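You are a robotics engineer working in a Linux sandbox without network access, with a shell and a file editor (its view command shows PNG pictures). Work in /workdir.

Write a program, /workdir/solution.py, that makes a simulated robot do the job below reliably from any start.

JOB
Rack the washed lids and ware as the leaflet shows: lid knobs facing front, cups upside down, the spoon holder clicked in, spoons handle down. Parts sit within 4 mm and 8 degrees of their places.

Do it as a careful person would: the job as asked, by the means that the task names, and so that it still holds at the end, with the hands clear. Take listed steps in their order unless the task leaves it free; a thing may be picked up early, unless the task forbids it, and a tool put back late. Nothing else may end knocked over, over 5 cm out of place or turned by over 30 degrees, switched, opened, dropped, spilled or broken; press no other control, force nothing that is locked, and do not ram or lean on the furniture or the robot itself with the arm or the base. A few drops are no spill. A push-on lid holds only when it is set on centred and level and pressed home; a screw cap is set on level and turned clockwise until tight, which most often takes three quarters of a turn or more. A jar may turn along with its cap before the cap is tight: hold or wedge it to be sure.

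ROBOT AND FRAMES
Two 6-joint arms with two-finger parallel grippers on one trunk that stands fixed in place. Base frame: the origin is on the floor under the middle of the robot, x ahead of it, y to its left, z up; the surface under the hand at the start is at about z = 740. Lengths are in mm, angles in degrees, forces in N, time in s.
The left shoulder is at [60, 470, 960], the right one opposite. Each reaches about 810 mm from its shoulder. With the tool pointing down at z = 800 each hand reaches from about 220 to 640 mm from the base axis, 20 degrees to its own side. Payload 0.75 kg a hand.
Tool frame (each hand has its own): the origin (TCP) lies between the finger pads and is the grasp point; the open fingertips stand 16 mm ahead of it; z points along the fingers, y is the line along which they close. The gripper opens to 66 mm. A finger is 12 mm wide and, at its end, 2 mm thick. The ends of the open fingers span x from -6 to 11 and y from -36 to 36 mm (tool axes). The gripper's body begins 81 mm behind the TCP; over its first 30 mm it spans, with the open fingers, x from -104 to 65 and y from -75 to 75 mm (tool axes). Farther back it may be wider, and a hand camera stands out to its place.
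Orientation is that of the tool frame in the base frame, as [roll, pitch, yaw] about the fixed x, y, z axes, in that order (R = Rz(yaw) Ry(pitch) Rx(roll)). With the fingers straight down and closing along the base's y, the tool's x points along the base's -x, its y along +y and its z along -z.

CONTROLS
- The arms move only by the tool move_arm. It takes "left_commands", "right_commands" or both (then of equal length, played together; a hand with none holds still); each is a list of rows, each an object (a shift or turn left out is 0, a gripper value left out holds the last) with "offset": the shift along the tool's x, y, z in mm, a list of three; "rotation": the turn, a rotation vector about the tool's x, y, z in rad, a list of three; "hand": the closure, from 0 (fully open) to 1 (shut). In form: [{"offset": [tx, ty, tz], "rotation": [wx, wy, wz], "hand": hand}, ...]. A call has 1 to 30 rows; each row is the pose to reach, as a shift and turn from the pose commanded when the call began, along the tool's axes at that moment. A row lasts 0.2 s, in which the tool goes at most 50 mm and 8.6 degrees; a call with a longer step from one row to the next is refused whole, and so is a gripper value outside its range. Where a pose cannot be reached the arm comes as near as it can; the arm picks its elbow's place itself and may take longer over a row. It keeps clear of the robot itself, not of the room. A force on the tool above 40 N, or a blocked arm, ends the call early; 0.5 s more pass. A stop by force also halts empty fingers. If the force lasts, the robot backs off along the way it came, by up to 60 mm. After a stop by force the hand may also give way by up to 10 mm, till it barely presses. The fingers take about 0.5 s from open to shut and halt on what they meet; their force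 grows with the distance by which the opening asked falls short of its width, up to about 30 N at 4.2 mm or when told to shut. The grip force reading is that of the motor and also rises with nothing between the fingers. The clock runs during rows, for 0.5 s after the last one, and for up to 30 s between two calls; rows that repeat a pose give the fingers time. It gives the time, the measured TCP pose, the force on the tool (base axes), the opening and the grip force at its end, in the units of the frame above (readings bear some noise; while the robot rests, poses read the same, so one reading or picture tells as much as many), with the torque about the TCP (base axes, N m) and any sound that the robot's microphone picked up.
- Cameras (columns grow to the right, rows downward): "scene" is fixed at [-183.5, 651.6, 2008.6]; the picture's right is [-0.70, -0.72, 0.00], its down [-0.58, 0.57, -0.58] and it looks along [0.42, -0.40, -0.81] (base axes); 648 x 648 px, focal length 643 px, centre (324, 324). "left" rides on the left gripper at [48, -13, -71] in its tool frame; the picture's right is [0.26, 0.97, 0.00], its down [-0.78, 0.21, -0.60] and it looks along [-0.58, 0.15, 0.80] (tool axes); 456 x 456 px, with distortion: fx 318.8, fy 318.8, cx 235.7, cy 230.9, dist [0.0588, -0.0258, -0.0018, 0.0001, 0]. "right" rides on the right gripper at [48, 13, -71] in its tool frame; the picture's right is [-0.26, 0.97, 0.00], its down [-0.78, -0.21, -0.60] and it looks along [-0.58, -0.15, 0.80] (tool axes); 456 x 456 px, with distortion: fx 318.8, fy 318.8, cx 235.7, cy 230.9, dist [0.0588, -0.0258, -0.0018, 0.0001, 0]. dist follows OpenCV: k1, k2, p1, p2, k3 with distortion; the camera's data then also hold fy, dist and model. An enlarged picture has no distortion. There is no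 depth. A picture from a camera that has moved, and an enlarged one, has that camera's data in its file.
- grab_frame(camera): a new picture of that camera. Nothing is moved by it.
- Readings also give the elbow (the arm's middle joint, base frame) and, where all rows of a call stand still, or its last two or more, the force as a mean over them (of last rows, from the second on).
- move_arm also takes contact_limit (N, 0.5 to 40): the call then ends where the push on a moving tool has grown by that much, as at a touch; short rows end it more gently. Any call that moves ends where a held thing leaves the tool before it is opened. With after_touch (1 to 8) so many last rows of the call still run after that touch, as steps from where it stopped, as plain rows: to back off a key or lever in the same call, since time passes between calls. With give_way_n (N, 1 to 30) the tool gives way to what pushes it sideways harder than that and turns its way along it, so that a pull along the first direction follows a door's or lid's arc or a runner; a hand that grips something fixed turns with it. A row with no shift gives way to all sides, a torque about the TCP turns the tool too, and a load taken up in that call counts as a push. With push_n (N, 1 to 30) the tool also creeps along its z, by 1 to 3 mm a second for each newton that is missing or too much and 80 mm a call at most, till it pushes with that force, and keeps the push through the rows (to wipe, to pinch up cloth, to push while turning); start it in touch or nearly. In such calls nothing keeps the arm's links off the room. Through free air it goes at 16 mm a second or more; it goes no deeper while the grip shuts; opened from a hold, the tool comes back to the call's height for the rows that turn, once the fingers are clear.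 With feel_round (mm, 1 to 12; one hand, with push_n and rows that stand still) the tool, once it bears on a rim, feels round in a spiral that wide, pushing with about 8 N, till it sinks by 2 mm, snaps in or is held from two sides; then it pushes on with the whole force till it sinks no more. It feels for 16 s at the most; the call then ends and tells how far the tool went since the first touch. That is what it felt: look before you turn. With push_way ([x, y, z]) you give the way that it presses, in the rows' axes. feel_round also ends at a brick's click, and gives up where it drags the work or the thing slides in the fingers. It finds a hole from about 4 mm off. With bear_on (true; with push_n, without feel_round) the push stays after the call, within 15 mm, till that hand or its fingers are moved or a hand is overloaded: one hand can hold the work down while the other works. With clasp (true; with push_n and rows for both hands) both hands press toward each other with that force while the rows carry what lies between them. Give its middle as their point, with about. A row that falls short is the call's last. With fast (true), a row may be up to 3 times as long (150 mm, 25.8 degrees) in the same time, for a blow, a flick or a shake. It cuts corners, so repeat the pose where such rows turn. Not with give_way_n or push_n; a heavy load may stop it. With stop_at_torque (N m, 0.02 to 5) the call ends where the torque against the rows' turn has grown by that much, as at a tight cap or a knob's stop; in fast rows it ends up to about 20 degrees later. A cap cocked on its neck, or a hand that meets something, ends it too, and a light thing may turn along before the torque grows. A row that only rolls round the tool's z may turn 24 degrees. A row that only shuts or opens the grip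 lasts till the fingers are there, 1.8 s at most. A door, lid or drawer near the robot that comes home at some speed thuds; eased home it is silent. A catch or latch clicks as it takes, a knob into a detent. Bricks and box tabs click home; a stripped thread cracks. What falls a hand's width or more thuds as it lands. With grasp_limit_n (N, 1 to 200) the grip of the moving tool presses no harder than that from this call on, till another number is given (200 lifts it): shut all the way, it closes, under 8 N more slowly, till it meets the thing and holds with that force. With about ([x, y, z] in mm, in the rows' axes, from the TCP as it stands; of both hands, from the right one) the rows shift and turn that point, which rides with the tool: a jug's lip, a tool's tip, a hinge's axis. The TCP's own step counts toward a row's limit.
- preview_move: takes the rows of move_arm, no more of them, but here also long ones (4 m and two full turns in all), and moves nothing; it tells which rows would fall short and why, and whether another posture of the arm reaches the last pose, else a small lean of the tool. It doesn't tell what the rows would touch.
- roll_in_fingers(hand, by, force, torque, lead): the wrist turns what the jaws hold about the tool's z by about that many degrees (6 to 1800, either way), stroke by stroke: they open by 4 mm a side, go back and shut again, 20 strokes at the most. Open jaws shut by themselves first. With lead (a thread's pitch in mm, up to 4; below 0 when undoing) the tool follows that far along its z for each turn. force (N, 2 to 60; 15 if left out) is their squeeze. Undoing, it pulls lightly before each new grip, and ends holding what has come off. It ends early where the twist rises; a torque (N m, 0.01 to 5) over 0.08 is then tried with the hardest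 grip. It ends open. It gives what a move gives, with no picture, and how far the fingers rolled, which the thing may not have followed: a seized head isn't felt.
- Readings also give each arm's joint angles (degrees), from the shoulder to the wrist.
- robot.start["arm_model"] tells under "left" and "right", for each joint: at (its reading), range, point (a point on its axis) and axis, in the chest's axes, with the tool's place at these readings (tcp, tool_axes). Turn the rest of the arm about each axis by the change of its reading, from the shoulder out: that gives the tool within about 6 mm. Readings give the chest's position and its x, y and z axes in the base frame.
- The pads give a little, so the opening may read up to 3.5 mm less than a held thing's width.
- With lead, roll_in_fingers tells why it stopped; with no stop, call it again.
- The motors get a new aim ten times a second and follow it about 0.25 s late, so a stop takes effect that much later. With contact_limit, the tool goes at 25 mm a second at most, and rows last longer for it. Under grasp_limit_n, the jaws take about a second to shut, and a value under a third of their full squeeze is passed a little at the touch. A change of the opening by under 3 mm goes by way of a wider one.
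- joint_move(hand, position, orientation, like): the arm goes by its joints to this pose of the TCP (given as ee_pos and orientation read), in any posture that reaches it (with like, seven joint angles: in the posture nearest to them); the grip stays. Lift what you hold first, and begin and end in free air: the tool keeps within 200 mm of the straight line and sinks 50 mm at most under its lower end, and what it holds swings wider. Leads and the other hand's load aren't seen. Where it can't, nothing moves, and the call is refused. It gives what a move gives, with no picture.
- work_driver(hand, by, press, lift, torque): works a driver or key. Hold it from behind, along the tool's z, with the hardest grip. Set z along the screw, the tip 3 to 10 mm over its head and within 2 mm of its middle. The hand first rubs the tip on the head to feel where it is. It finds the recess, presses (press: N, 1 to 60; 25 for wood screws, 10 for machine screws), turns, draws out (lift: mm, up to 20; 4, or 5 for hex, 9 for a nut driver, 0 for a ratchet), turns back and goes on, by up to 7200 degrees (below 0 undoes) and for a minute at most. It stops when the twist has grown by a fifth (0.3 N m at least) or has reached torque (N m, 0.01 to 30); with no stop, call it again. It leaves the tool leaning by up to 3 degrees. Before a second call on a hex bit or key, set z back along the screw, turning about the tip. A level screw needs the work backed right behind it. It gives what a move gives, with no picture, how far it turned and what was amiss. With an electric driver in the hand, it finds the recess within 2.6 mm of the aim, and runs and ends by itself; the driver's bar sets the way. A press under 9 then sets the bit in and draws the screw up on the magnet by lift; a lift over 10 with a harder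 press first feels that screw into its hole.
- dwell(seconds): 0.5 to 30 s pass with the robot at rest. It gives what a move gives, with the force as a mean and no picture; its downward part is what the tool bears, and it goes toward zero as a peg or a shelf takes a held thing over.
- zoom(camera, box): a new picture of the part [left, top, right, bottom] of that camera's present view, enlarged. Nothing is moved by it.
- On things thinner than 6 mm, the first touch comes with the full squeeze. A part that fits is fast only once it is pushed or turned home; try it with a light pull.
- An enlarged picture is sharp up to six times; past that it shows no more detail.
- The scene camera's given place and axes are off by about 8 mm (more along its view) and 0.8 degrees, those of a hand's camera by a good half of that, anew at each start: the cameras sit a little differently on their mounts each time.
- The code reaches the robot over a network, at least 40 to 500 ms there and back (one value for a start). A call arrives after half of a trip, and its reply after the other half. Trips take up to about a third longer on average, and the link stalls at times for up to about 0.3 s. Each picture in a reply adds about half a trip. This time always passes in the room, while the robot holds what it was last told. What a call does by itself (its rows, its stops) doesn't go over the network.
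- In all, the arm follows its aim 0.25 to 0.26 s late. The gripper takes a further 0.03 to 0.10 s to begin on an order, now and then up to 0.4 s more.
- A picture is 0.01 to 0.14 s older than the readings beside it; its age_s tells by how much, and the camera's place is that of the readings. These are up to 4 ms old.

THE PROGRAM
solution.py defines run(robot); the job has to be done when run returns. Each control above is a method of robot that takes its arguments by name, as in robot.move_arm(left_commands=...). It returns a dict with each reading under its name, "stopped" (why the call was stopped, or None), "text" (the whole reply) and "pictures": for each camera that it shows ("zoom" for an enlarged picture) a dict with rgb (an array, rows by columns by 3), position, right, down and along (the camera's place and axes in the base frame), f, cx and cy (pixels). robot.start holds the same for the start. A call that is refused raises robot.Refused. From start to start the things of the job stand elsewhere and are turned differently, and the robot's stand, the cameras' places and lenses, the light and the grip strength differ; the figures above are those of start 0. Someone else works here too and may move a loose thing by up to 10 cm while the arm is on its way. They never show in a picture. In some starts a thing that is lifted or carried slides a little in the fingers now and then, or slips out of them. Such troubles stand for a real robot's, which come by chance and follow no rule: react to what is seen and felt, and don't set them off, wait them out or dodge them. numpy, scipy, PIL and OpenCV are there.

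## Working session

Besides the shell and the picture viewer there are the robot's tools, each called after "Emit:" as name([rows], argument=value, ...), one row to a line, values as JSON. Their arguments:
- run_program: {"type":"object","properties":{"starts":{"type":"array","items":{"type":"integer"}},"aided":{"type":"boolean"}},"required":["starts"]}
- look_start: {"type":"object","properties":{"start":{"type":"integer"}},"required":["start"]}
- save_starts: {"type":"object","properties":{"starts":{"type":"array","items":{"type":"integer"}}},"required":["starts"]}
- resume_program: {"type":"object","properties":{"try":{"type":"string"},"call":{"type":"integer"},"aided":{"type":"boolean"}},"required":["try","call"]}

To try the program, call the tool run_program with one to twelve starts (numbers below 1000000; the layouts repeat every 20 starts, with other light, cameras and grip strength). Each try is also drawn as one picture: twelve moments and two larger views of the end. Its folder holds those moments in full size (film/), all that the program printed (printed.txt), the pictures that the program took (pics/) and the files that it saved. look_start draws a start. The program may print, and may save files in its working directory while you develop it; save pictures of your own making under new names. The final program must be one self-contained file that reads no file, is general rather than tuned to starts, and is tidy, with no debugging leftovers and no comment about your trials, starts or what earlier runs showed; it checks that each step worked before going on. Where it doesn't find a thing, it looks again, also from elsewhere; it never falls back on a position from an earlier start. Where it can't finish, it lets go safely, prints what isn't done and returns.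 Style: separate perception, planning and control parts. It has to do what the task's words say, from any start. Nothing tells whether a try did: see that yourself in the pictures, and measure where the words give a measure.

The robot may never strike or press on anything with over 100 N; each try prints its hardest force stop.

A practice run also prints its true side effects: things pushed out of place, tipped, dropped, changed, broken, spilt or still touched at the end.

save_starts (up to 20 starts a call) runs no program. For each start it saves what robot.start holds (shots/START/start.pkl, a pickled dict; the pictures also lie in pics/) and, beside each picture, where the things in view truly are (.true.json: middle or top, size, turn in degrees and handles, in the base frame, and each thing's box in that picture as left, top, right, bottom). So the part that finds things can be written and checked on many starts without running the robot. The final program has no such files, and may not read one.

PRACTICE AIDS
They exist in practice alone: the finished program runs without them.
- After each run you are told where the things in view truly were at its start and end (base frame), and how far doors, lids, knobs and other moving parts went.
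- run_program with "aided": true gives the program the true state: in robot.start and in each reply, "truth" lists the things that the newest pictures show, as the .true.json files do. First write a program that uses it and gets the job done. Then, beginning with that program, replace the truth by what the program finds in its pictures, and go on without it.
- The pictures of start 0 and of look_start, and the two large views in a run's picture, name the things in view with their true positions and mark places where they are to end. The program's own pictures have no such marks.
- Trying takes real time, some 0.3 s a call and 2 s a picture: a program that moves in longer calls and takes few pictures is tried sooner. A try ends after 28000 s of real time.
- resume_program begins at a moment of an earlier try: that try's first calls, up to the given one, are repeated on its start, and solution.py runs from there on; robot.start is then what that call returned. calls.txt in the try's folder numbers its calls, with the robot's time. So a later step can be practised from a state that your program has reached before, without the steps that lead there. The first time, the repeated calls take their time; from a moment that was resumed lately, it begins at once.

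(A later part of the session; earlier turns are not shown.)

```bash
cd /workdir/dev; cat src/30_things.py
```

```text
# ======================================================================================================================
# Measures of the things. A thing's frame has z up and its origin in the middle of its foot; a spoon's lies in its middle,
# with x towards its bowl and z out of its hollow.
# ======================================================================================================================

class Shape:
    """What a thing looks like and what room it takes.

    lines:  samples of its edges: point, tangent, the normals of the two faces, whether it shows as a crease, and shade
            (1 where the thing is lighter than what lies beside it, -1 where darker, 0 where that is not known).
    flanks: its cones, whose outline depends on the eye: start, end, both radii, number of samples and shade.
    solids and balls: its bulk at rest and when carried; core: what of it hides its own edges.
    """

    def __init__(self, parts, solids, balls=None, core=None):
        self.lines = np.vstack([lines for lines, _ in parts])
        self.flanks = [flank for _, flanks in parts for flank in flanks]
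        self.solids, self.balls, self.core = solids, balls, core or Solids()

    def edges(self, eye):
        """The edges that an eye in the shape's frame sees: points, tangents, outward directions, shades, and which are outline."""
        lines = self.lines
        first, second = (((eye - lines[:, :3]) * lines[:, k:k + 3]).sum(1) > 0 for k in (6, 9))
        outward = lines[:, 9:12] + lines[:, 6:9] * (1 - lines[:, 12:13] * (first == second)[:, None])
        rows = [np.c_[lines[:, :6], outward, lines[:, 13], first != second][(first != second) | (first & (lines[:, 12] > 0))]]
        for start, end, low, high, count, shade in self.flanks:
            axis, length = unit(end - start), norm(end - start)
            level = (eye - start) @ axis
            toward = eye - start - level * axis
            cosine = (low + (high - low) * level / length) / max(norm(toward), 1e-6)
            for sign in (-1, 1) if abs(cosine) < 0.95 else ():
                out = cosine * unit(toward) + sign * math.sqrt(1 - cosine ** 2) * np.cross(axis, unit(toward))
                foot, head = start + low * out, end + high * out
                points = foot + ((np.arange(count) + 0.5) / count)[:, None] * (head - foot)
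                rows.append(np.c_[points, np.tile(np.r_[unit(head - foot), np.cross(unit(head - foot), np.cross(out, axis)), shade, 1], (count, 1))])
        rows = np.vstack(rows)
        rows = rows[~self.core.hide(eye, rows[:, :3] + 0.5 * rows[:, 6:9] + 2 * unit(eye - rows[:, :3]))]
        return rows[:, :3], rows[:, 3:6], rows[:, 6:9], rows[:, 9], rows[:, 10]


def edge_samples(points, tangents, first, second, crease, shade):
    return np.column_stack([np.broadcast_to(v, np.shape(points)) for v in (points, tangents, first, second)]
                           + [np.full(len(points), float(v)) for v in (crease, shade)])


def lathe(profile, creases=(), shade=0, centre=(0, 0, 0), density=1.0):
    """The edges of a turned body. Its profile of (radius, height) runs upward on the outside."""
    profile, centre = np.array(profile, float), np.array(centre, float)
    steps = np.diff(profile, axis=0)
    normals = unit(steps[:, ::-1] * [1, -1])
    lines = [np.zeros((0, 14))]
    for i in range(1, len(profile) - 1):
        if i in creases or steps[i] @ normals[i - 1] < 0:
            out = circle(int(density * np.clip(1.5 * profile[i, 0], 24, 96)))
            first, second = (out * n[0] + EZ * n[1] for n in normals[i - 1:i + 1])
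            lines.append(edge_samples(centre + out * profile[i, 0] + EZ * profile[i, 1], np.cross(EZ, out), first, second,
                                      i in creases, shade))
    flanks = [(centre + EZ * a[1], centre + EZ * b[1], a[0], b[0], round(density * norm(b - a) / 5), shade)
              for a, b in zip(profile, profile[1:]) if b[1] - a[1] > 1.5 and density * norm(b - a) > 4]
    return np.vstack(lines), flanks


def flat_outline(corners, spacing, shade=0, both_sides=False):
    """The edges of an upward face, whose corners run anticlockwise."""
    corners, lines = np.array(corners, float), []
    for a, b in zip(corners, np.roll(corners, -1, 0)):
        count = max(1, round(norm(b - a) / spacing))
        points, out = a + ((np.arange(count) + 0.5) / count)[:, None] * (b - a), np.cross(unit(b - a), EZ)
        lines.append(edge_samples(points, unit(b - a), EZ, -EZ if both_sides else out, True, shade))
    return np.vstack(lines), []


def box_top(corner, opposite, spacing, shade=0):
    (x0, y0, _), (x1, y1, z) = np.minimum(corner, opposite), np.maximum(corner, opposite)
    return flat_outline([[x0, y0, z], [x1, y0, z], [x1, y1, z], [x0, y1, z]], spacing, shade)


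# The rack's x points to the back and its y to the left; its origin lies on the counter under its middle.
RACK_FLOOR, RAIL_TOP, RAIL_SPREAD, SLOT_Y, BAR_THICKNESS = 14.0, 26.5, 35.0, 87.0, 6.0
SLOTS = [(111.8, 30.0, 77.0, 30.8, 92.7), (49.8, 21.0, 75.0, 30.6, 90.6),  # x, distance of the two bars,
         (-15.2, 21.0, 63.0, 29.3, 77.4), (-80.3, 21.0, 51.0, 27.5, 63.7)]  # half length, top of bars, top of posts
TALL_PEGS = [(51.7, -53.2), (51.7, -139.3), (-28.3, -139.3)]
SHORT_PEGS = [(-103.3, -53.3), (-103.3, -139.8)]
SEAT = np.array([115.8, -99.2, 0.0])
SEAT_TOP = 22.7


def make_rack():
    boxes, rods = [], []
    for x, spacing, half, bar, post in SLOTS:
        for u in (x - spacing / 2, x + spacing / 2):
            boxes.append(([u - BAR_THICKNESS / 2, SLOT_Y - half, 6], [u + BAR_THICKNESS / 2, SLOT_Y + half, bar]))
            rods += [([u, SLOT_Y + v, bar - 8], [u, SLOT_Y + v, post], 3.05, 10) for v in (-half, half)]
    boxes += [([-110, SLOT_Y + v - 2, 6], [131, SLOT_Y + v + 2, RAIL_TOP]) for v in (-RAIL_SPREAD, RAIL_SPREAD)]
    for end in (-1, 1):
        boxes.append((SEAT + [-17.8, end * 71.25, 6], SEAT + [17.8, end * 74.85, SEAT_TOP]))
        boxes += [(SEAT + [u * 14.2, end * 49.8, 6], SEAT + [u * 17.8, end * 71.25, SEAT_TOP]) for u in (-1, 1)]
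    for pegs, foot, shoulder, level, top, count in ((TALL_PEGS, 16.0, 10.8, 59.2, 67.0, 8), (SHORT_PEGS, 17.7, 13.8, 28.0, 35.4, 3)):
        for (x, y), way in itertools.product(pegs, (EX, EY, -EX, -EY)):
            rods.append(([x, y, 15] + foot * way, [x, y, level] + shoulder * way, 2.5, count))
            rods.append(([x, y, top] + way, [x, y, top] + 7 * way, 2.5, 2))
    parts = [box_top(a, b, 6, 1) for a, b in boxes]
    parts.append((np.zeros((0, 14)), [(np.array(a, float), np.array(b, float), r, r, count, 1) for a, b, r, count in rods]))
    wires = Solids.join([Solids.box(a, b) for a, b in boxes] + [Solids.rod(a, b, r) for a, b, r, _ in rods])
    walls = Solids.join([Solids.box([s * 141, -190, 0], [s * 150, 190, 36]) for s in (-1, 1)]
                        + [Solids.box([-150, s * 181, 0], [150, s * 190, 36]) for s in (-1, 1)])
    return Shape(parts, wires + walls, core=wires + walls.grown(-1))


def make_lid(radius, height):
    rim = [(radius - 12, 2.8), (radius - 0.6, 2.9), (radius, 5), (radius - 0.6, 6.9), (radius - 12, 7)]
    lip = [(radius - 20, 0), (radius - 14, 0.1), (radius - 14, 2.8)]
    dome = [(radius - 20, 7)] + [(r, 9 + (height - 39) * (1 - (r * r - 280) / ((radius - 21.5) ** 2 - 280)))
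                                 for r in np.linspace(radius - 21.5, 16.7, 4)]
    knob = [(r, height - d) for r, d in ((16.7, 29.7), (16.7, 25.7), (11, 21), (11, 14.4), (20.3, 8.8), (20.5, 6), (20.2, 3.6), (14, 0.9), (0, 0))]
    head = Solids.disc(20.5, height - 10.5, height - 1) + Solids.disc(11, 20, height - 10) + Solids.disc(16.7, 10, height - 24)
    steel = Solids.disc(radius, 2.8, 7) + Solids.disc(radius - 14, 0, 7) + Solids.disc(radius - 22, 5, 11) + Solids.disc(0.5 * radius, 8, height - 33)
    balls = np.vstack([ball_ring(radius - 2.2, 5, 2.2, 72), ball_ring(radius - 17.5, 3.5, 3.5, 36), ball_ring(0.45 * radius, 9, 8, 12),
                       ball_ring(14, height - 6, 6.5, 10), [[0, 0, height - 24, 14]]])
    return Shape([lathe(rim), lathe(lip), lathe(dome), lathe(knob, shade=-1, density=2)], head + steel, balls, (head + steel).grown(-1.2))


def make_cup(mouth, shoulder, top, height):
    """A tumbler or a bowl, upside down."""
    levels = np.linspace(0, height, round(height / 12) + 1)
    radii = np.interp(levels, [0, height - 2.6], [mouth, shoulder])
    solids = Solids.join(Solids.disc((r0 + r1) / 2, z0, z1) for r0, r1, z0, z1 in zip(radii, radii[1:], levels, levels[1:]))
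    balls = np.vstack([ball_ring(r - 4, np.clip(z, 4, height - 4), 4, 18) for r, z in zip(radii, levels)])
    profile = [(0, 0), (mouth, 0), (shoulder, height - 2.6), (top, height), (0, height)]
    return Shape([lathe(profile, creases=(2, 3), density=1.5)], solids, balls)


def make_plate():
    profile = [(0, 0), (79.5, 0), (83, 2.7), (88, 15.9), (85, 16), (80.2, 3), (0, 3)]
    wall = Solids.join(Solids.box([82, -10, 0], [88, 10, 16]).moved(rot_z(a)) for a in range(0, 360, 12))
    balls = np.vstack([ball_ring(80, 3, 3, 64), ball_ring(85, 13, 3, 64), ball_ring(60, 4, 4, 24), ball_ring(30, 4, 4, 12)])
    lines, _ = lathe(profile, creases=(3, 4), density=1.5)
    return Shape([(lines, [])], Solids.disc(83, 0, 3) + wall, balls, Solids.disc(81, 0.5, 3) + Solids.disc(83, 3, 6))


TUBES = (-54.0, -18.0, 18.0, 54.0)
HOLDER_HEIGHT, HOLDER_BASE, TUBE_FLOOR = 66.0, 8.0, 6.8


def make_holder():
    tube = [(12.6, HOLDER_BASE + 2), (12.6, 65), (11, HOLDER_HEIGHT), (7.75, 62.4), (7.75, 60)]
    parts = [lathe(tube, creases=(1, 3), centre=(x, 0, 0)) for x in TUBES]
    for lines, _ in parts:
        lines[:, 6:12] = np.tile(unit(lines[:, 6:9] + lines[:, 9:12] + 3 * EZ), 2)
    foot = [[-70.3, -13.4], [70.3, -13.4], [70.3, 13.4], [-70.3, 13.4]]
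    lower, _ = flat_outline(np.c_[foot, np.full(4, 0.5)], 5)
    lower[:, 6:9], lower[:, 12] = -EZ, 0
    parts += [flat_outline(np.c_[foot, np.full(4, HOLDER_BASE - 0.4)], 5), (lower, [])]
    tubes = Solids.join(Solids.rod([x, 0, 0], [x, 0, HOLDER_HEIGHT], 12.6) for x in TUBES)
    rest = Solids.box([-70.5, -13.5, 0], [70.5, 13.5, HOLDER_BASE]) + Solids.box([-54, -2, 0], [54, 2, 62])
    balls = np.vstack([np.c_[grid(TUBES, [0], [20, 37, 54]), np.full(12, 12.6)],
                       np.c_[grid(np.linspace(-66.5, 66.5, 12), [-9.5, 9.5], [4]), np.full(24, 4)]])
    return Shape(parts, tubes + rest, balls, (tubes.moved(shift(z=-4)) + rest).grown(-0.5))


SPOON_HALF = 70.5


def make_spoon():
    handle = [(29, 3.2), (0, 4.3), (-67, 4.3), (-SPOON_HALF, 1.2)]
    angles = np.radians(np.linspace(-158, 158, 32))
    bowl = np.c_[50 + 20.5 * np.cos(angles), 13.3 * np.sin(angles)]
    corners = np.c_[np.vstack([handle, np.array(handle[::-1]) * [1, -1], bowl]), np.repeat([0, 0.6], [8, 32])]
    solids = Solids.box([-SPOON_HALF, -4.3, -1], [30, 4.3, 1]) + Solids.rod([45, 0, -4], [45, 0, 2], 13.3) \
        + Solids.rod([58, 0, -4], [58, 0, 2], 12.3)
    balls = np.vstack([np.c_[grid(np.linspace(-68.5, 28, 17), [-2.3, 2.3], [0]), np.full(34, 2)],
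                       np.c_[(bowl[::2] - [50, 0]) * 0.82 + [50, 0], np.zeros(16), np.full(16, 3)]])
    return Shape([flat_outline(corners, 3.5, both_sides=True)], solids, balls)


RACK = make_rack()
RACK_POINTS = grid([-110, 0, 125], [-150, -50, 50, 150], [35])
LID_SIZES = {"large lid": (86.0, 54.2), "medium lid": (74.0, 51.8), "small lid": (62.0, 49.4)}
CUP_SIZES = {"tumbler": (31.0, 23.25, 20.0, 85.0), "bowl": (29.0, 24.9, 22.0, 34.0)}
SHAPES = {"plate": make_plate(), "holder": make_holder(), "spoon": make_spoon(),
          **{kind: make_lid(*size) for kind, size in LID_SIZES.items()},
          **{kind: make_cup(*size) for kind, size in CUP_SIZES.items()}}
COUNTER, TRAY = 740.0, 4.0
REST_HEIGHTS = {"spoon": 15.0, "tumbler": 2.0, "bowl": 2.0}  # a spoon lies on rails, a cup on a tray or beside it

# The parts that show best from above: their heights over the thing's foot, and the headings that look different.
MARK_LEVELS = {"plate": (15,), "holder": (64,), "spoon": (0,), "tumbler": (84,), "bowl": (33,),
               **{kind: (5, height - 6) for kind, (_, height) in LID_SIZES.items()}}
HEADINGS = {"holder": range(0, 180, 4), "spoon": range(0, 360, 4)}
USUAL_SUPPORT = 0.72  # the share of a thing's edges that a picture has to show
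LEAST_SUPPORT = {"tumbler": 0.55, "bowl": 0.58, "spoon": 0.76, "holder": 0.77}  # bare steel mirrors what lies beside it
WARE = {"plate": 1, "large lid": 1, "medium lid": 1, "small lid": 1, "holder": 1, "spoon": 4, "tumbler": 3, "bowl": 2}


class Place:
    """Where a thing is to go, as a pose in the rack's frame, and from how high it is let down there.

    play:    the greatest misfit with which it is seated; neat: the greatest that is not worth a touch-up.
    aims:    the poses at which it may be let go, and costs: what speaks against each.
    entry:   a height just over the narrowest part of its way down.
    depths:  the heights between which it comes to bear once it is in. Under them it has missed, over them it has caught.
    press:   how far the hand aims below where the thing comes to bear.
    """

    def __init__(self, kind, name, pose, play, rise, entry, depths=(-np.inf, 3.5), press=0.0, aims=None, costs=0.0, neat=None):
        self.kind, self.name, self.pose, self.play, self.neat = kind, name, pose, play, neat or play
        self.rise, self.entry, self.depths, self.press = rise, entry, depths, press
        self.aims, self.costs = pose[None] if aims is None else aims, np.atleast_1d(costs)

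    def neat_aims(self):
        return [self.aims[index] for index in np.argsort(self.costs) if self.costs[index] < 0.8]

    def misfit(self, pose):
        """The three offsets, the lean and the twist of a thing at a pose in the rack's frame; a spoon's at its handle's end."""
        axis, point = (0, -SPOON_HALF * EX) if self.kind == "spoon" else (2, 0 * EZ)
        twist = to_twist(inverse(self.pose) @ pose)[3] if self.kind == "spoon" else 0.0
        return np.r_[apply(pose, point) - apply(self.pose, point), angle_between(pose[:3, axis], self.pose[:3, axis]), twist]

    def holds(self, pose, neatly=False):
        return bool((abs(self.misfit(pose)) < (self.neat if neatly else self.play)).all())


def slot_place(number, kind, radius, thickness, rise, nearer):
    """What stands on edge falls against one side of its slot. It is set down nearer to that side, so that it falls less."""
    height = RAIL_TOP + math.sqrt(radius ** 2 - (RAIL_SPREAD - 2) ** 2)
    pose = shift(SLOTS[number][0] + thickness / 2, SLOT_Y - 0.5, height) @ rot_y(-90)
    return Place(kind, f"slot {number + 1}", pose, (12, 4, 5, 19, 180), rise, 14.0, aims=shift(nearer) @ pose[None])


def tube_place(number, foot):
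    """A spoon is set down leaning the way it will rest. It leans aside or is turned only to give the hand room."""
    upright = rot_y(-90) @ shift(SPOON_HALF)
    aside, turned = grid([0, 3], [0, -3, 3, -6, 6, -20, 20, -40, 40, -65, 65, 90]).T
    aims = foot @ rot_z(turned) @ shift(2.5) @ rot_y(3.0) @ rot_x(aside) @ upright
    costs = aside / 10 + abs(turned) / 40 + np.minimum((turned / 8) ** 2, 3)
    return Place("spoon", f"tube {number + 1}", foot @ upright, (8.5, 8.5, 4.5, 15, 180), 70, 7.0, (-2.5, 3.5), 5.0, aims, costs,
                 neat=(3.5, 3.5, 4.5, 7.2, 8))


def leaflet_places():
    """The places in the leaflet's order."""
    places = [slot_place(0, "plate", 87.5, 16.0, 55, 2.0)]
    places += [slot_place(i + 1, kind, radius, 7.0, 55 - 5 * i, -2.0) for i, (kind, (radius, _)) in enumerate(LID_SIZES.items())]
    seat = shift(*SEAT) @ shift(z=RACK_FLOOR)
    places.append(Place("holder", "seat", seat @ rot_z(90), (2.5, 2.5, 7.6, 5.5, 180), 25, 11.5, (-np.inf, 8.0), 3.5))
    places += [tube_place(i, seat @ shift(0, y, TUBE_FLOOR)) for i, y in enumerate(TUBES[::-1])]
    for kind, name, pegs, rise in (("tumbler", "tall peg", TALL_PEGS, 68), ("bowl", "short peg", SHORT_PEGS, 38)):
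        places += [Place(kind, f"{name} {i + 1}", shift(x, y, RACK_FLOOR), (9, 9, 4, 8, 180), rise, 6.0, press=1.0, neat=(2, 2, 3.5, 5, 180))
                   for i, (x, y) in enumerate(pegs)]
    return places
```

```bash
cd /workdir/dev; cat src/40_perception.py
```

```text
# ======================================================================================================================
# Perception
# ======================================================================================================================

def camera_pose(picture):
    left, _, right = np.linalg.svd(np.c_[picture["right"], picture["down"], picture["along"]])
    pose = shift(*picture["position"])
    pose[:3, :3] = left @ right
    return pose


def sample(image, pixels):
    """The image's values at pixels of any array shape; zero outside it."""
    flat = np.reshape(pixels, (-1, 2)).astype(np.float32)
    padded = np.pad(flat, ((0, -len(flat) % 1024), (0, 0))).reshape(-1, 1024, 2)
    values = cv2.remap(image, padded, None, cv2.INTER_LINEAR)
    return values.reshape(-1, *image.shape[2:])[:len(flat)].reshape(pixels.shape[:-1] + image.shape[2:])


def gradients(image, smoothing):
    smooth = cv2.GaussianBlur(image, (0, 0), smoothing)
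    return cv2.Sobel(smooth, cv2.CV_32F, 1, 0, scale=1 / 8), cv2.Sobel(smooth, cv2.CV_32F, 0, 1, scale=1 / 8)


def edge_field(gx, gy, faint):
    """Each pixel's edge as a vector at twice its angle, whose length tends to 1 for edges stronger than faint."""
    field = np.dstack([(gx * gx - gy * gy).sum(2), 2 * (gx * gy).sum(2)])
    return field / ((gx * gx + gy * gy).sum(2, keepdims=True) + np.float32(faint ** 2))


def doubled(normals):
    return np.stack([normals[..., 0] ** 2 - normals[..., 1] ** 2, 2 * normals[..., 0] * normals[..., 1]], -1)


class Camera:
    """The lens that took a picture, a true pose for it, and the parts of the robot that stand in its way."""

    def __init__(self, picture, pose, blockers=Solids()):
        self.pose, self.eye, self.blockers = pose, pose[:3, 3], blockers
        self.focal, self.centre = picture["f"], np.array([picture["cx"], picture["cy"]]) - 0.5
        self.lens, self.size = picture.get("dist"), np.array(np.shape(picture["rgb"])[1::-1])

    def project(self, points):
        local = (points - self.eye) @ self.pose[:3, :3]
        flat = local[..., :2] / np.maximum(local[..., 2:], 1.0)
        if self.lens is not None:
            k1, k2, p1, p2, _ = self.lens
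            x, y = flat[..., 0], flat[..., 1]
            square = np.minimum(x * x + y * y, 1.6)
            gain = 1 + k1 * square + k2 * square ** 2
            flat = np.stack([x * gain + 2 * p1 * x * y + p2 * (square + 2 * x * x),
                             y * gain + 2 * p2 * x * y + p1 * (square + 2 * y * y)], -1)
        return flat * self.focal + self.centre

    def sees(self, points, others=Solids()):
        pixels = self.project(points)
        seen = ((pixels > 3) & (pixels < self.size - 4)).all(1)
        seen &= (points - self.eye) @ self.pose[:3, 2] > 20
        near = points[seen] + 1.5 * unit(self.eye - points[seen])
        seen[seen] = ~(self.blockers + others).hide(self.eye, near)
        return seen


class View(Camera):
    """A picture with its camera."""

    def __init__(self, picture, pose, blockers):
        super().__init__(picture, pose, blockers)
        self.rgb = np.asarray(picture["rgb"], np.float32)[..., :3]
        self.gx, self.gy = gradients(self.rgb, 0.8)
        self.faint = 1.0 + 2.5 * np.percentile(norm(np.dstack([self.gx, self.gy])[::3, ::3], axis=2), 30)
        self.fields = {}

    def field(self, blur):
        """The edge field, blurred by so many pixels but kept at its height."""
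        blur = 2 ** (round(2 * math.log2(max(blur, 0.7))) / 2)
        if blur not in self.fields:
            self.fields[blur] = cv2.GaussianBlur(edge_field(self.gx, self.gy, 1.5 * self.faint), (0, 0), blur) * math.hypot(1, blur / 1.5)
        return self.fields[blur]


class Outline:
    """The edges of a shape that one view should show when the shape is near a pose."""

    def __init__(self, shape, pose, view, others):
        self.view = view
        points, tangents, outward, shades, outmost = shape.edges(apply(inverse(pose), view.eye))
        seen = view.sees(apply(pose, points), others)
        self.share = seen.sum() / max(len(seen), 1)
        self.points, self.tangents = points[seen], tangents[seen]
        pixels, normals = self.trace(pose)
        signs = np.sign(((view.project(apply(pose, self.points + 0.1 * outward[seen])) - pixels) * normals).sum(1))
        self.shades, self.outs = shades[seen] * signs, outmost[seen] * (shades[seen] == 0) * signs
        self.distance = np.median(norm(apply(pose, self.points) - view.eye, axis=1)) if seen.any() else 1000.0
        self.scale = view.focal / self.distance

    def __len__(self):
        return len(self.points)

    def trace(self, poses, every=1):
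        points, tangents = self.points[::every], self.tangents[::every]
        pixels = self.view.project(apply(poses, points))
        along = self.view.project(apply(poses, points + 0.1 * tangents)) - pixels
        return pixels, unit(along[..., ::-1] * [1, -1])

    def scores(self, poses, blur):
        """How well the picture's edges agree with the shape at each pose, with a leeway of blur millimetres.

        An edge just outside the outline counts against a pose: the outline then lies on something that the steel mirrors.
        """
        every = 1 + len(self) // 160
        pixels, normals = self.trace(poses, every)
        field, ways = self.view.field(blur * self.scale), doubled(normals)
        outside = pixels + normals * self.outs[::every, None] * max((1.6 + 1.6 * blur) * self.scale, 3.0)
        beyond = np.maximum((sample(field, outside) * ways).sum(-1), 0) * abs(self.outs[::every])
        return ((sample(field, pixels) * ways).sum(-1) - 0.6 * beyond).mean(-1)

    def match(self, pose, reach):
        """The picture's edge beside each point: where it is, its normal, how far off it is, and whether there is one."""
        pixels, normals = self.trace(pose)
        steps = np.arange(-reach - 0.5, reach + 0.6, 0.5)
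        spots = pixels[:, None] + steps[:, None] * normals[:, None]
        gx, gy = sample(self.view.gx, spots), sample(self.view.gy, spots)
        nx, ny = normals[:, 0, None, None], normals[:, 1, None, None]
        across = gx * nx + gy * ny
        strength = norm(across, axis=2)
        middle = strength[:, 1:-1]
        peaks = (middle >= strength[:, :-2]) & (middle > strength[:, 2:]) & (middle > self.view.faint)
        peaks &= ((strength > 1.7 * norm(gx * ny - gy * nx, axis=2)) & (across.sum(2) * self.shades[:, None] <= 0))[:, 1:-1]
        merit = peaks * np.sqrt(middle) * np.exp(-(steps[1:-1] / reach) ** 2)
        rows, best = np.arange(len(self)), merit.argmax(1) + 1
        before, at, after = (strength[rows, best + k] for k in (-1, 0, 1))
        offsets = steps[best] + 0.25 * (before - after) / np.minimum(before - 2 * at + after, -1e-6)
        found = merit.max(1) > 0
        offsets = np.where(found, offsets, 0)
        return pixels + offsets[:, None] * normals, normals, offsets, found


class Fit:
    """The pose near a guess at which a shape's edges lie best on those in some views.

    The guess may be off by spread (three shifts, three turns) in the frame pivot, and each camera a little off its place.
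    support is the share of the edges in view that were found (supports: for each view), seen how much of the shape was in
    view, summed over the views, and covariance is in the pivot's axes.
    """

    def __init__(self, shape, guess, spread, views, others=Solids(), pivot=None, search=True, leeway=1.0):
        self.shape, self.guess, self.views, self.others, self.leeway = shape, guess, views, others, leeway
        self.spread = np.maximum(np.array(spread, float), 1e-3)
        self.pivot = guess if pivot is None else pivot
        reaches = (2.5, 2.0, 1.2, 0.9) if search else (5.0, 4.0, 3.0, 2.0, 1.5, 1.0)
        results = [self.refine(start, reaches) for start in (self.search() if search else [np.zeros(6)])]
        self.score, self.twist, self.covariance, self.supports, shares = max(results, key=lambda result: result[0])
        self.pose, self.seen = self.pose_at(self.twist), float(np.sum(shares))
        self.support = float(np.dot(list(self.supports.values()), shares)) / max(self.seen, 1e-6)

    def pose_at(self, twists):
        return self.pivot @ from_twist(twists) @ inverse(self.pivot) @ self.guess

    def outlines(self, twist):
        outlines = {k: Outline(self.shape, self.pose_at(twist), view, self.others) for k, view in enumerate(self.views)}
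        return {k: outline for k, outline in outlines.items() if len(outline) >= 12}

    def unlikelihood(self, twists):
        return 0.012 * np.log1p((twists / self.spread) ** 2).sum(-1)

    def search(self):
        """Tries many poses, keeps the best and scatters new ones ever closer round them. Gives a few that differ."""
        random = np.random.default_rng(0)
        twists = random.normal(size=(1500, 6)) * self.spread * random.choice([0.3, 0.6, 1.0, 1.6], (1500, 1))
        best, levers = np.zeros((1, 6)), np.array([1, 1, 1, 0.8, 0.8, 0.8])
        for blur, scatter in ((2.4, 0.35), (1.4, 0.25), (0.9, 0.15), (0.7, 0.0)):
            poses, outlines = self.pose_at(twists), self.outlines(best[0]).values()
            scores = sum(o.scores(poses, blur) * o.share for o in outlines) / max(sum(o.share for o in outlines), 1e-6)
            ranked, best = twists[np.argsort(self.unlikelihood(twists) - scores)], []
            while len(ranked) and len(best) < 20:
                best.append(ranked[0])
                ranked = ranked[norm((ranked - ranked[0]) * levers, axis=1) > (1.0 if scatter else 2.0)]
            steps = random.normal(size=(35 * len(best), 6)) * np.minimum(self.spread, 8) * scatter
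            twists = np.vstack([best, np.repeat(best, 35, 0) + steps * random.choice([0.4, 1.0], (len(steps), 1))])
        return best[:4]

    def refine(self, twist, reaches):
        """Matches edges and solves for the pose and the cameras' shifts, within ever fewer millimetres."""
        values = np.r_[twist, np.zeros(3 * len(self.views))]
        distances = np.array([norm(view.eye - self.guess[:3, 3]) for view in self.views])
        spreads = np.r_[self.spread, np.outer(0.003 * np.minimum(distances, 400) * self.leeway + 1e-3, [1, 1, 3]).ravel()]

        def seen_from(k, values):
            moved = np.zeros(values.shape[:-1] + (6,))
            moved[..., :3] = values[..., 6 + 3 * k:9 + 3 * k] @ self.views[k].pose[:3, :3].T
            return from_twist(moved) @ self.pose_at(values[..., :6])

        for step, reach in enumerate(reaches):
            outlines = self.outlines(values[:6]) if step % 2 == 0 else outlines
            pixels = {k: reach * max(1.5, 0.8 * o.scale) for k, o in outlines.items()}
            matches = {k: o.match(seen_from(k, values), pixels[k]) for k, o in outlines.items()}
            for _ in range(2):
                information, pull = np.diag(spreads ** -2), values / spreads ** 2
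                for k, (targets, normals, _, found) in matches.items():
                    outline, varied = outlines[k], np.r_[:6, 6 + 3 * k:9 + 3 * k]
                    poses = seen_from(k, values + np.vstack([np.zeros(len(values)), 0.01 * np.eye(len(values))[varied]]))
                    errors = ((outline.view.project(apply(poses, outline.points)) - targets) * normals).sum(2)[:, found]
                    slopes = (errors[1:] - errors[0]) / 0.01
                    weights = 1 / (1 + (errors[0] / (0.35 * pixels[k])) ** 2) / max(1.2, 0.8 * outline.scale) ** 2
                    information[np.ix_(varied, varied)] += (slopes * weights) @ slopes.T
                    pull[varied] += (slopes * weights) @ errors[0]
                covariance = np.linalg.inv(information)
                values = values - covariance @ pull
        shares = [outline.share for outline in outlines.values()]
        score = sum(o.scores(seen_from(k, values), 0.5) * o.share for k, o in outlines.items()) / max(sum(shares), 1e-6)
        score -= self.unlikelihood(values[:6]) + 0.004 * ((values[6:] / spreads[6:]) ** 2).sum()
        return score, values[:6], covariance[:6, :6], {k: match[3].mean() for k, match in matches.items()}, shares


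def align_rack(guess, view, window, rolls, depths=(0,)):
    """Swings a guess about the camera, by up to window degrees, till the rack's white wires lie on those in the picture."""
    outline = Outline(RACK, guess, view, Solids())
    margin, size = int(view.focal * math.tan(window * DEG)), view.rgb.shape[:2]
    best = (0.0, guess)
    if len(outline) < 100:
        return best
    light = np.log(view.rgb.mean(2) + 20)
    slopes = [np.pad(g, margin) for g in gradients(light, max(1.0, 1.2 * outline.scale))]
    for roll, depth in itertools.product(rolls, depths):
        moved = shift(z=depth) @ rot_z(roll)
        pixels, normals = outline.trace(view.pose @ moved @ inverse(view.pose) @ guess)
        columns, rows = np.clip(np.round(pixels).astype(int), 0, np.array(size[::-1]) - 1).T
        scores = 0
        for k in (0, 1):
            template = np.zeros(size, np.float32)
            np.add.at(template, (rows, columns), -normals[:, k] * outline.shades)
            scores = scores + cv2.matchTemplate(slopes[k], template, cv2.TM_CCORR)
        row, column = np.unravel_index(scores.argmax(), scores.shape)
        if scores[row, column] > best[0]:
            middle = np.r_[(pixels.mean(0) - view.centre) / view.focal, 1]
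            swing = np.cross(unit(middle), unit(middle + np.array([column - margin, row - margin, 0]) / view.focal))
            best = (scores[row, column], view.pose @ from_twist(np.r_[0, 0, 0, swing / DEG]) @ moved @ inverse(view.pose) @ guess)
    return best


def rough_rack(guess, view):
    """A score and a pose on the counter for the rack, from a guess that may be off by a hand's width."""
    score, pose = align_rack(guess, view, 110 / norm(guess[:3, 3] - view.eye) / DEG, range(-9, 10, 3))
    way = pose[:3, 3] - view.eye
    return score, shift(*(view.eye - way * view.eye[2] / way[2])) @ rot_z(heading(pose))


def sight_rack(guess, view, window, others=Solids()):
    """The rack's pose as one view shows it, from a guess that may be off by window degrees as seen from the camera."""
    if window > 0.4:
        rolls = np.arange(-int(0.4 * window), int(0.4 * window) + 1) * 2.0
        guess = align_rack(guess, view, window, rolls, (-14, 0, 14) if window > 5 else (0,))[1]
    return Fit(RACK, guess, [15, 15, 15, 3, 3, 3], [view], others, pivot=view.pose, search=False, leeway=0.0)


class Calibration:
    """Where the arms, their cameras and the rack truly are, worked out from how the hand cameras see the rack.

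    The world frame is the base frame, set level and with z = 0 on the counter. The unknowns are the rack's place, the
    trunk's height and lean, and for each arm the seat of its shoulder, the offsets of its joints and the seat of its camera.
    """

    ARM_SPREADS = [1.2, 1.2, 1.2, 0.12, 0.12, 0.01] + [1.5, 1.5, 2.0, 3.5, 3.5, 3.5] + [4.0, 4.0, 4.0, 0.5, 0.5, 0.5]
    SPREADS = np.array([25.0, 25.0, 4.0] + [3.0, 0.3, 0.3] + 2 * ARM_SPREADS)

    def __init__(self):
        self.values, self.covariance = np.zeros(len(self.SPREADS)), np.diag(self.SPREADS ** 2)
        self.first_rack, self.sightings = np.eye(4), []

    def _arm(self, side, values):
        values = self.values if values is None else values
        return values[..., 6 + 18 * SIDES.index(side):][..., :18], values

    def trunk(self, values=None):
        values = self.values if values is None else values
        return shift(z=960 - COUNTER) @ from_twist(values[..., [3, 3, 3, 4, 5, 5]] * [0, 0, 1, 1, 1, 0]) @ shift(z=-960)

    def rack(self, values=None):
        values = self.values if values is None else values
        return self.first_rack @ from_twist(values[..., [0, 1, 1, 2, 2, 2]] * [1, 1, 0, 0, 0, 1])

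    def shoulder(self, side, values=None):
        arm, values = self._arm(side, values)
        return self.trunk(values) @ shoulder_pose(side) @ from_twist(arm[..., :6])

    def offsets(self, side, values=None):
        return self._arm(side, values)[0][..., 6:12]

    def mount(self, side, values=None):
        return from_twist(self._arm(side, values)[0][..., 12:]) @ camera_mount(side)

    def camera(self, side, readings, values=None):
        return self.shoulder(side, values) @ tool_pose(readings + self.offsets(side, values)) @ self.mount(side, values)

    def _varied(self):
        return self.values + np.vstack([np.zeros(len(self.values)), np.diag(self.SPREADS) * 1e-3])

    def slopes(self, side, readings):
        """How the camera's pose against the rack changes with each unknown, in the camera's axes."""
        values = self._varied()
        poses = inverse(self.rack(values)) @ self.camera(side, readings, values)
        return to_twist(inverse(poses[0]) @ poses[1:]).T / (self.SPREADS * 1e-3)

    def doubt(self, side, readings):
        """By how many degrees the rack may lie off its expected place in the picture."""
        slopes = self.slopes(side, readings)
        spreads = np.sqrt(np.diag(slopes @ self.covariance @ slopes.T))
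        return norm(spreads[:2]) / 330 / DEG + spreads[3:].max()

    def add(self, side, readings, camera_in_rack, covariance):
        self.sightings.append((side, readings, camera_in_rack, covariance + np.diag([0.3] * 3 + [0.05] * 3) ** 2))
        for step in range(5):
            information, pull = np.diag(self.SPREADS ** -2), self.values / self.SPREADS ** 2
            self.misfits = []
            for side, readings, seen, noise in self.sightings:
                error = to_twist(inverse(seen) @ inverse(self.rack()) @ self.camera(side, readings))
                weight = np.linalg.inv(noise)
                self.misfits.append(math.sqrt(error @ weight @ error))
                weight = weight / (1 + (self.misfits[-1] / 5) ** 2 if step > 1 else 1)
                slopes = self.slopes(side, readings)
                information, pull = information + slopes.T @ weight @ slopes, pull + slopes.T @ weight @ error
            self.covariance = np.linalg.inv(information)
            self.values = self.values - self.covariance @ pull
```

```bash
cd /workdir/dev; cat src/45_finding.py src/55_grips.py
```

```text
GRIP_SPREAD = np.array([2.5, 0.9, 2.5, 2.5, 3.0, 2.5])  # how a thing may shift and turn as it is gripped
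SLIDE_SPREAD = GRIP_SPREAD * [1, 1, 1, 0, 0, 0]  # how it may slide in the fingers after that
LOOSE_SPREAD = np.array([3.0, 3.0, 3.0, 5.0, 5.0, 5.0])  # and how it may settle when it is let go
RACKED_MARGIN = -0.06  # amid the rack's wires fewer of a thing's edges show


class Chart:
    """The edges that some views show on level planes over an area, given by its corner's pose and its size."""

    PITCH = 1.25

    def __init__(self, views, corner, size):
        self.views, self.corner = views, corner
        self.spots = np.stack(np.meshgrid(*(np.arange(0, length, self.PITCH) for length in size)), -1)

    def layer(self, height):
        """The mean edge field on one plane. Edges at that height fall on each other; the rest are smeared."""
        points = apply(self.corner, np.dstack([self.spots, np.full(self.spots.shape[:2], height)]))
        coarse, total, count = points[::5, ::5], 0.0, 0.6
        for view in self.views:
            seen = view.sees(coarse.reshape(-1, 3)).reshape(coarse.shape[:2]).astype(np.float32)
            seen = cv2.erode(cv2.resize(seen, points.shape[1::-1]), np.ones((5, 5)))[..., None]
            scale = self.PITCH * view.focal / norm(points.mean((0, 1)) - view.eye)
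            total = total + seen * edge_field(*gradients(sample(view.rgb, view.project(points)), 0.8), view.faint * scale)
            count = count + seen
        return cv2.GaussianBlur(np.float32(total / count), (0, 0), 1.0)

    def candidates(self, kind):
        """Poses at which a thing of this kind may stand, the likeliest first."""
        foot = REST_HEIGHTS.get(kind, TRAY)
        points, tangents, *_ = SHAPES[kind].edges(1e4 * EZ + 1)
        layers = [(self.layer(foot + level), abs(points[:, 2] - level) < 4) for level in MARK_LEVELS[kind]]
        half = int(norm(points[:, :2], axis=1).max() / self.PITCH) + 2
        best, headings = np.zeros((2,) + self.spots.shape[:2], np.float32)
        for angle in HEADINGS.get(kind, [0]):
            scores = 0
            for field, chosen in layers:
                columns, rows = np.round(apply(rot_z(angle), points[chosen])[:, :2] / self.PITCH).astype(int).T + half
                kernel = np.zeros((2 * half + 1, 2 * half + 1, 2), np.float32)
                np.add.at(kernel, (rows, columns), -doubled(apply(rot_z(angle), tangents[chosen])) / chosen.sum())
                scores += sum(cv2.filter2D(field[..., k], -1, kernel[..., k], borderType=cv2.BORDER_CONSTANT) for k in (0, 1))
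            headings[scores > best] = angle
            best = np.maximum(best, scores)
        peaks = np.argwhere((best == ndimage.maximum_filter(best, 17)) & (best > 0))
        return [self.corner @ shift(*self.spots[row, column], foot) @ rot_z(headings[row, column])
                for row, column in peaks[np.argsort(-best[tuple(peaks.T)])]]


def fit_resting(kind, guess, views, others, search=True):
    """The pose of a thing that stands level near a guess."""
    return Fit(SHAPES[kind], guess, [3, 3, 2, 0.3, 0.3, 2.5 if kind in HEADINGS else 0], views, others, search=search)


def is_level(pose):
    return bool(pose[2, 2] > math.cos(2.5 * DEG))


def fit_unmoved(kind, guess, views, others):
    """The pose of a thing that rests about as it did."""
    return fit_resting(kind, guess, views, others) if is_level(guess) else Fit(SHAPES[kind], guess, LOOSE_SPREAD, views, others)


def convincing(kind, fit, margin=0.0, least_seen=0.45):
    return bool(fit.seen > least_seen and fit.support > LEAST_SUPPORT.get(kind, USUAL_SUPPORT) + margin)


def is_gone(kind, pose, views, others):
    """Whether some views ought to show a standing thing at a pose, and do not."""
    fit = fit_resting(kind, pose, views, others, search=False)
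    return fit.seen > 0.6 and not convincing(kind, fit, -0.1)


def find_things(kind, count, chart, others):
    """Up to so many poses at which things of a kind are seen to stand, clear of other things and of each other."""
    def clear(pose):
        return others.gap(move_balls(pose, SHAPES[kind].balls)) > -3

    guesses = itertools.islice(filter(clear, chart.candidates(kind)), 5 * count + 3)
    fits = [fit_resting(kind, guess, chart.views, others, search=False) for guess in guesses]
    poses = []
    for fit in sorted(fits, key=lambda f: -f.support * min(f.seen, 1.5) ** 0.3):
        if len(poses) < count and fit.support > 0.5 and clear(fit.pose):
            fit = fit_resting(kind, fit.pose, chart.views, others)
            if convincing(kind, fit):
                poses.append(fit.pose)
                others = others + SHAPES[kind].solids.moved(fit.pose)
    return poses


def find_held(kind, guess, pads, views, others, spread, free):
    """The pose of a thing that has shifted between the pads by about spread; None if it is not seen.

    One that hangs free may also have slid far or swung about their y, but it takes clear views to believe that.
    """
    fits = [Fit(SHAPES[kind], guess, spread, views, others, pads, search) for search in (True, False)]
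    fits = [fit for fit in fits if convincing(kind, fit, -0.08, 0.2) and (abs(fit.twist) < 3 * spread + 0.1).all()]
    if free and not any(convincing(kind, fit, 0.03, 0.2) for fit in fits):
        guesses = pads @ rot_y(np.arange(-90, 91, 30)) @ inverse(pads) @ guess
        swung = [Fit(SHAPES[kind], pose, 2.5 * spread, views, others, pads) for pose in guesses]
        fits += [fit for fit in swung if convincing(kind, fit, 0.08, 1.2)]
    return max(fits, key=lambda fit: fit.score * fit.seen ** 0.3).pose if fits else None


def find_released(kind, guess, views, others):
    """The pose in which a thing has come to rest that was let go at a guess; None if it is not seen."""
    fit = Fit(SHAPES[kind], guess, LOOSE_SPREAD, views, others)
    if not convincing(kind, fit, 0.06):
        fit = max(fit, Fit(SHAPES[kind], guess, 2.5 * LOOSE_SPREAD, views, others), key=lambda found: found.score)
    return fit.pose if convincing(kind, fit, RACKED_MARGIN) and fit.support > 0.6 else None


def find_pushed_rack(last, view, ware):
    """The pose of the rack, with the ware in it, if a view shows that it has been pushed from its last one; else None."""
    def fit(guess):
        return Fit(RACK, guess, [6, 6, 0, 0, 0, 3], [view], ware.moved(guess @ inverse(last)), search=False, leeway=0.0)

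    best = fit(last)
    if best.support < 0.55:
        best = fit(fit(rough_rack(rough_rack(last, view)[1], view)[1]).pose)
    pushed = norm(apply(best.pose, RACK_POINTS) - apply(last, RACK_POINTS), axis=1).max() > 2.5
    return best.pose if pushed and best.support > 0.55 and best.seen > 0.2 else None


def attitudes(kind):
    """Turns that cover the ways in which a fallen thing may lie."""
    if kind == "spoon":
        yaw, pitch = grid(range(0, 360, 9), [-18, 0, 18]).T
        return rot_z(yaw) @ rot_y(pitch)
    if kind == "holder":
        yaw, roll = grid(range(0, 360, 10), [0, 30, 60, 90, 180]).T
        return rot_z(yaw) @ rot_x(roll)
    tilts = (0, 11, 23, 36, 50, 65, 80, 96, 115, 135, 153, 167, 180)
    return np.vstack([rot_z(np.linspace(0, 360, 1 + int(26 * math.sin(tilt * DEG)), endpoint=False)) @ rot_y(tilt) for tilt in tilts])


def fallen_guesses(kind, views, middle, reach, relief):
    """Poses in any attitude, at rest on a relief, at which the views show something like a thing; the likeliest first."""
    shape, pitch, tile, rim = SHAPES[kind], 4.0, 25, 26
    count = tile * math.ceil(2 * reach / pitch / tile)
    steps = (np.arange(-rim, count + rim) - count / 2) * pitch
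    spots = np.stack(np.meshgrid(middle[0] + steps, middle[1] + steps, indexing="ij"), -1)
    tops = relief(spots.reshape(-1, 2)).reshape(spots.shape[:2])
    floors, inner = np.stack([tops, ndimage.minimum_filter(tops, 4)]), spots[rim:-rim, rim:-rim]
    found = []
    for attitude in attitudes(kind):
        heights = np.full((2, count, count), -np.inf)
        for x, y, z, radius in move_balls(attitude, shape.balls[::2]):
            i, j = rim + round(x / pitch), rim + round(y / pitch)
            heights = np.maximum(heights, floors[:, i:i + count, j:j + count] + radius - z)
        origins = np.concatenate([np.broadcast_to(inner, (2,) + inner.shape), heights[..., None]], -1)
        for i, j in itertools.product(range(0, count, tile), repeat=2):
            part = origins[:, i:i + tile, j:j + tile].reshape(-1, 3)
            centre, scores = np.median(part, 0), np.zeros(len(part))
            for view in views:
                points, tangents, *_ = shape.edges(apply(inverse(shift(*centre) @ attitude), view.eye))
                points, tangents = (apply(attitude, v[::1 + len(v) // 70]) for v in (points, tangents))
                pixels = view.project(centre + points)
                normals = unit((view.project(centre + points + 0.1 * tangents) - pixels)[:, ::-1] * [1, -1])
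                nearness = (norm(centre - view.eye) / norm(part - view.eye, axis=1))[:, None, None]
                pixels = view.project(part)[:, None] + nearness * (pixels - view.project(centre))
                scores += (sample(view.field(2.6 * view.focal / norm(centre - view.eye)), pixels) * doubled(normals)).sum(-1).mean(-1)
            found.append((scores.max(), shift(*part[scores.argmax()]) @ attitude))
    return [pose for _, pose in sorted(found, key=lambda pair: -pair[0])]


def find_lost(kind, last, views, reach, relief, others):
    """The pose of a thing that lies anyhow within reach of its last pose, clear of other things; None if it is not seen."""
    shape, spread = SHAPES[kind], [5, 5, 6, 8, 8, 8]

    def plausible(fit):
        balls = move_balls(fit.pose, shape.balls)
        gaps = others.distances(balls[:, :3]).min(0) - balls[:, 3]
        return fit.seen > 0.8 and norm(fit.twist[3:]) < 22 and gaps.min() > -5 and np.mean(gaps < 0) < 0.35

    def ranked(fits):
        return sorted(filter(plausible, fits), key=lambda fit: -fit.score)

    near = Fit(shape, last, spread, views, others)
    if convincing(kind, near, -0.06) and near.support > 0.62 and norm(near.twist) < 12:
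        return near.pose
    chart = Chart(views, shift(*last[:2, 3] - reach - 90), (2 * reach + 180,) * 2)
    fits = ranked([near] + [fit_resting(kind, pose, views, others) for pose in find_things(kind, 1, chart, others)])
    if not (fits and convincing(kind, fits[0], 0.1) and fits[0].support > 0.78):
        guesses = fallen_guesses(kind, views, last[:2, 3], reach, relief)[:40]
        guesses = ranked(Fit(shape, guess, spread, views, others, search=False) for guess in guesses)[:5]
        fits = ranked(fits + [Fit(shape, guess.pose, spread, views, others) for guess in guesses])
    return next((fit.pose for fit in fits[:2] if convincing(kind, fit) and fit.support > 0.64), None)


class Grips:
    """The ways to hold one kind of thing, and the turns that leave it looking the same.

    Each way has a tool pose in the thing's frame, a cost, the width that it spans and the opening that it needs.
    """

    def __init__(self, choices, spins):
        self.tools, self.costs, self.widths, self.openings = (np.array(column) for column in zip(*choices))
        self.spins = np.array(spins)


def pinches(point, depth, tilts, width, opening, cost=0.0, stance=np.eye(4)):
    """Tool poses from above that close along y on a point, depth behind the fingertips, tilted about y."""
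    return [(shift(*point) @ stance @ rot_y(tilt) @ DOWN @ rot_z(flip) @ shift(-PAD_MIDDLE, 0, depth - FINGERTIP),
             cost + (tilt / 55) ** 2, width, opening) for tilt in tilts for flip in (0, 180)]


def make_grips():
    round_spins = rot_z(np.arange(0, 360, 8))
    grips = {kind: Grips(pinches([0, 0, height - 6], 9, (0, 12, 24, 36, 48), 41, 62), round_spins)
             for kind, (_, height) in LID_SIZES.items()}
    grips["tumbler"] = Grips(pinches([0, 0, 72], 8, (0, 15, 30, 40, 48, 56, 64, 72, 85), 49, 66), round_spins)
    grips["bowl"] = Grips(pinches([0, 0, 23], 9, (0, 15, 30, 42, 55), 53, 66), round_spins)
    wall = [pinch for tilt in range(-40, 41, 10)
            for pinch in pinches([0, 82.3, 5 + 5 * abs(math.sin(tilt * DEG))], 0, [tilt], 3.5, 16, 0, rot_x(-20.5))]
    grips["plate"] = Grips(wall, round_spins)
    tubes = pinches([18, 0, 52], 9, range(-30, 46, 15), 25, 44)
    for azimuth in (-25, 0, 25):
        tubes += pinches([54, 0, 52], 9, (0, 15, 30, 42, 54), 25, 44, 0.6 + abs(azimuth) / 40, rot_z(azimuth))
    grips["holder"] = Grips(tubes, rot_z([0, 180]))
    handle = [pinch for x in (4, 10, 16) for pinch in pinches([x, 0, 0], 6, range(0, 51, 10), 8, 24)]
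    across = [pinch for roll in (0, -8, 8, -14, 14)
              for pinch in pinches([51, 0, -1], 5.5, (20, 30, 38, 45, 60, 75), 26.5, 37, 1.0 + (roll / 20) ** 2, rot_x(roll))]
    flat = [pinch for sign in (-1, 1) for pinch in pinches([52, 0, -1], 5, (30, 45, 60, 75, 90), 6.5, 22, 2.5, rot_x(90 * sign))]
    grips["spoon"] = Grips(handle + across + flat, rot_x([0]))
    return grips


GRIPS = make_grips()
HOLDER_PRESSES = Grips([press for azimuth in range(0, 360, 30) for press in pinches([18, 0, 62], 0, (15, 28, 40, 50), 0, 0, 0, rot_z(azimuth))],
                       rot_z([0, 180]))  # shut fingers in the mouth of a middle tube
BACK_OFF, LIFT = 50.0, 40.0


class Hold:
    """How a thing sits in a hand: its pose in the tool frame, the fingers' width on it and the opening that frees it."""

    def __init__(self, thing, pose, width, opening):
        self.thing, self.pose, self.width, self.opening = thing, pose, width, opening

    def grips(self):
        return Grips([(inverse(self.pose), 0.0, self.width, self.opening)], GRIPS[self.thing.kind].spins)


class Station:
    """Poses at which a thing may be taken or let go. The open hand comes and goes along its fingers, the load straight up and down."""

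    def __init__(self, poses, obstacles, rise=LIFT, costs=0.0, place=None):
        self.poses, self.obstacles, self.rise, self.place = np.reshape(poses, (-1, 4, 4)), obstacles, rise, place
        self.costs = np.broadcast_to(costs, len(self.poses))
        self.taker = None  # for a station in the air: the one at which the other hand takes over

    def options(self, body, grips):
        """The tool poses for each grip, and their costs as far as the arm's reach goes."""
        tools = (self.poses[:, None] @ grips.spins).reshape(-1, 4, 4) @ grips.tools[:, None]
        ends = (tools, tools @ shift(z=-BACK_OFF), shift(z=self.rise) @ tools)
        strains = np.nan_to_num(np.max([strain(body.solve(end)) for end in ends], 0), nan=np.inf, posinf=np.inf)
        return tools, strains + np.repeat(self.costs, len(grips.spins))

    def crowding(self, body, tool, width, opening):
        """A cost for how near the arm comes to other things; infinite if it would touch one."""
        gap = body.holding(opening).least_gap(body.line(tool, tool @ shift(z=-BACK_OFF), 25), self.obstacles, 0.5)
        if gap > 0.5:
            gap = min(gap, body.holding(width).least_gap(body.line(tool, shift(z=self.rise) @ tool, 25)[1:], self.obstacles, 0.5))
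        return (max(10 - gap, 0) / 6) ** 2 if gap > 0.5 else np.inf


class Transfer:
    """A grip's cost, its tool pose at each of some stations, its width and its opening."""

    def __init__(self, cost=np.inf, tools=None, width=None, opening=None):
        self.cost, self.tools, self.width, self.opening = cost, tools, width, opening


def plan_transfer(body, grips, stations, worst=np.inf):
    """The best grip that serves all stations; one of infinite cost if none costs less than worst."""
    tools, costs = zip(*(station.options(body, grips) for station in stations))
    checked = set()
    while True:
        totals = grips.costs + sum(cost.min(1) for cost in costs)
        grip = totals.argmin()
        if totals[grip] >= worst:
            return Transfer()
        picks = [(k, grip, cost[grip].argmin()) for k, cost in enumerate(costs)]
        pending = [pick for pick in picks if pick not in checked]
        if not pending:
            return Transfer(totals[grip], [tools[k][grip, i] for k, _, i in picks], grips.widths[grip], grips.openings[grip])
        k, _, i = pending[-1]
        costs[k][grip, i] += stations[k].crowding(body, tools[k][grip, i], grips.widths[grip], grips.openings[grip])
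        checked.add(pending[-1])


def changeovers(room, thing, giver):
    """Stations at which an arm can leave a thing to be taken anew: free spots, and for the plate also the other hand."""
    obstacles = room.near_work([thing])
    stations = [Station(spot, obstacles) for spot in room.free_spots(thing) if thing.held or norm(spot - thing.pose) > 20]
    for x, y in grid([330, 400], [-80, 0, 80]) if thing.kind == "plate" else ():
        given, taken = (Station(shift(x, y, 250), obstacles + Solids.box([-500, y, 200], [900, y + 900 * sign, 900]), 0.0)
                        for sign in (MIRROR[giver], -MIRROR[giver]))
        given.taker = taken
        stations.append(given)
    return stations


def plan_leg(bodies, holds, room, thing, target):
    """The arm for the next leg of a thing's way to a station, and where that leg ends: there, or at a changeover."""
    def first_cost(side, end, worst):
        if thing.held:
            return plan_transfer(bodies[side], holds[side].grips(), [end], worst).cost
        return plan_transfer(bodies[side], GRIPS[thing.kind], [start, end], worst).cost

    start, least, leg = Station(thing.pose, room.near_work([thing])), np.inf, (None, None)
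    sides = [side for side in SIDES if not thing.held or holds[side] and holds[side].thing is thing]
    for side in sides:
        cost = first_cost(side, target, least)
        if cost < least:
            least, leg = cost, (side, target)
    extra = {"tumbler": 1.5, "plate": 2.5}.get(thing.kind, 10.0)
    for side in sides if least > extra else ():
        for end in changeovers(room, thing, side):
            cost = extra + first_cost(side, end, least - extra)
            if cost < least:
                cost += min(plan_transfer(bodies[taker], GRIPS[thing.kind], [end.taker or end, target], least - cost).cost
                            for taker in ([other(side)] if end.taker else SIDES))
            if cost < least:
                least, leg = cost, (side, end)
    return leg


def plan_touch_up(bodies, room, thing):
    """The arm that can straighten a seated thing, and the two stations. Unless it has to be turned far, it is raised only a little."""
    place, grips, obstacles = thing.place, GRIPS[thing.kind], room.near_work([thing])
    for aim in place.neat_aims():
        goals = room.rack @ aim @ grips.spins
        changes = norm(to_twist(inverse(thing.pose) @ goals), axis=1)
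        rise = place.entry if changes.min() < 25 else place.rise
        stations = Station(thing.pose, obstacles, rise), Station(goals[changes.argmin()], obstacles, rise, place=place)
        costs = {side: plan_transfer(body, grips, stations).cost for side, body in bodies.items()}
        if min(costs.values()) < np.inf:
            return min(SIDES, key=costs.get), *stations
    return None, None, None
```

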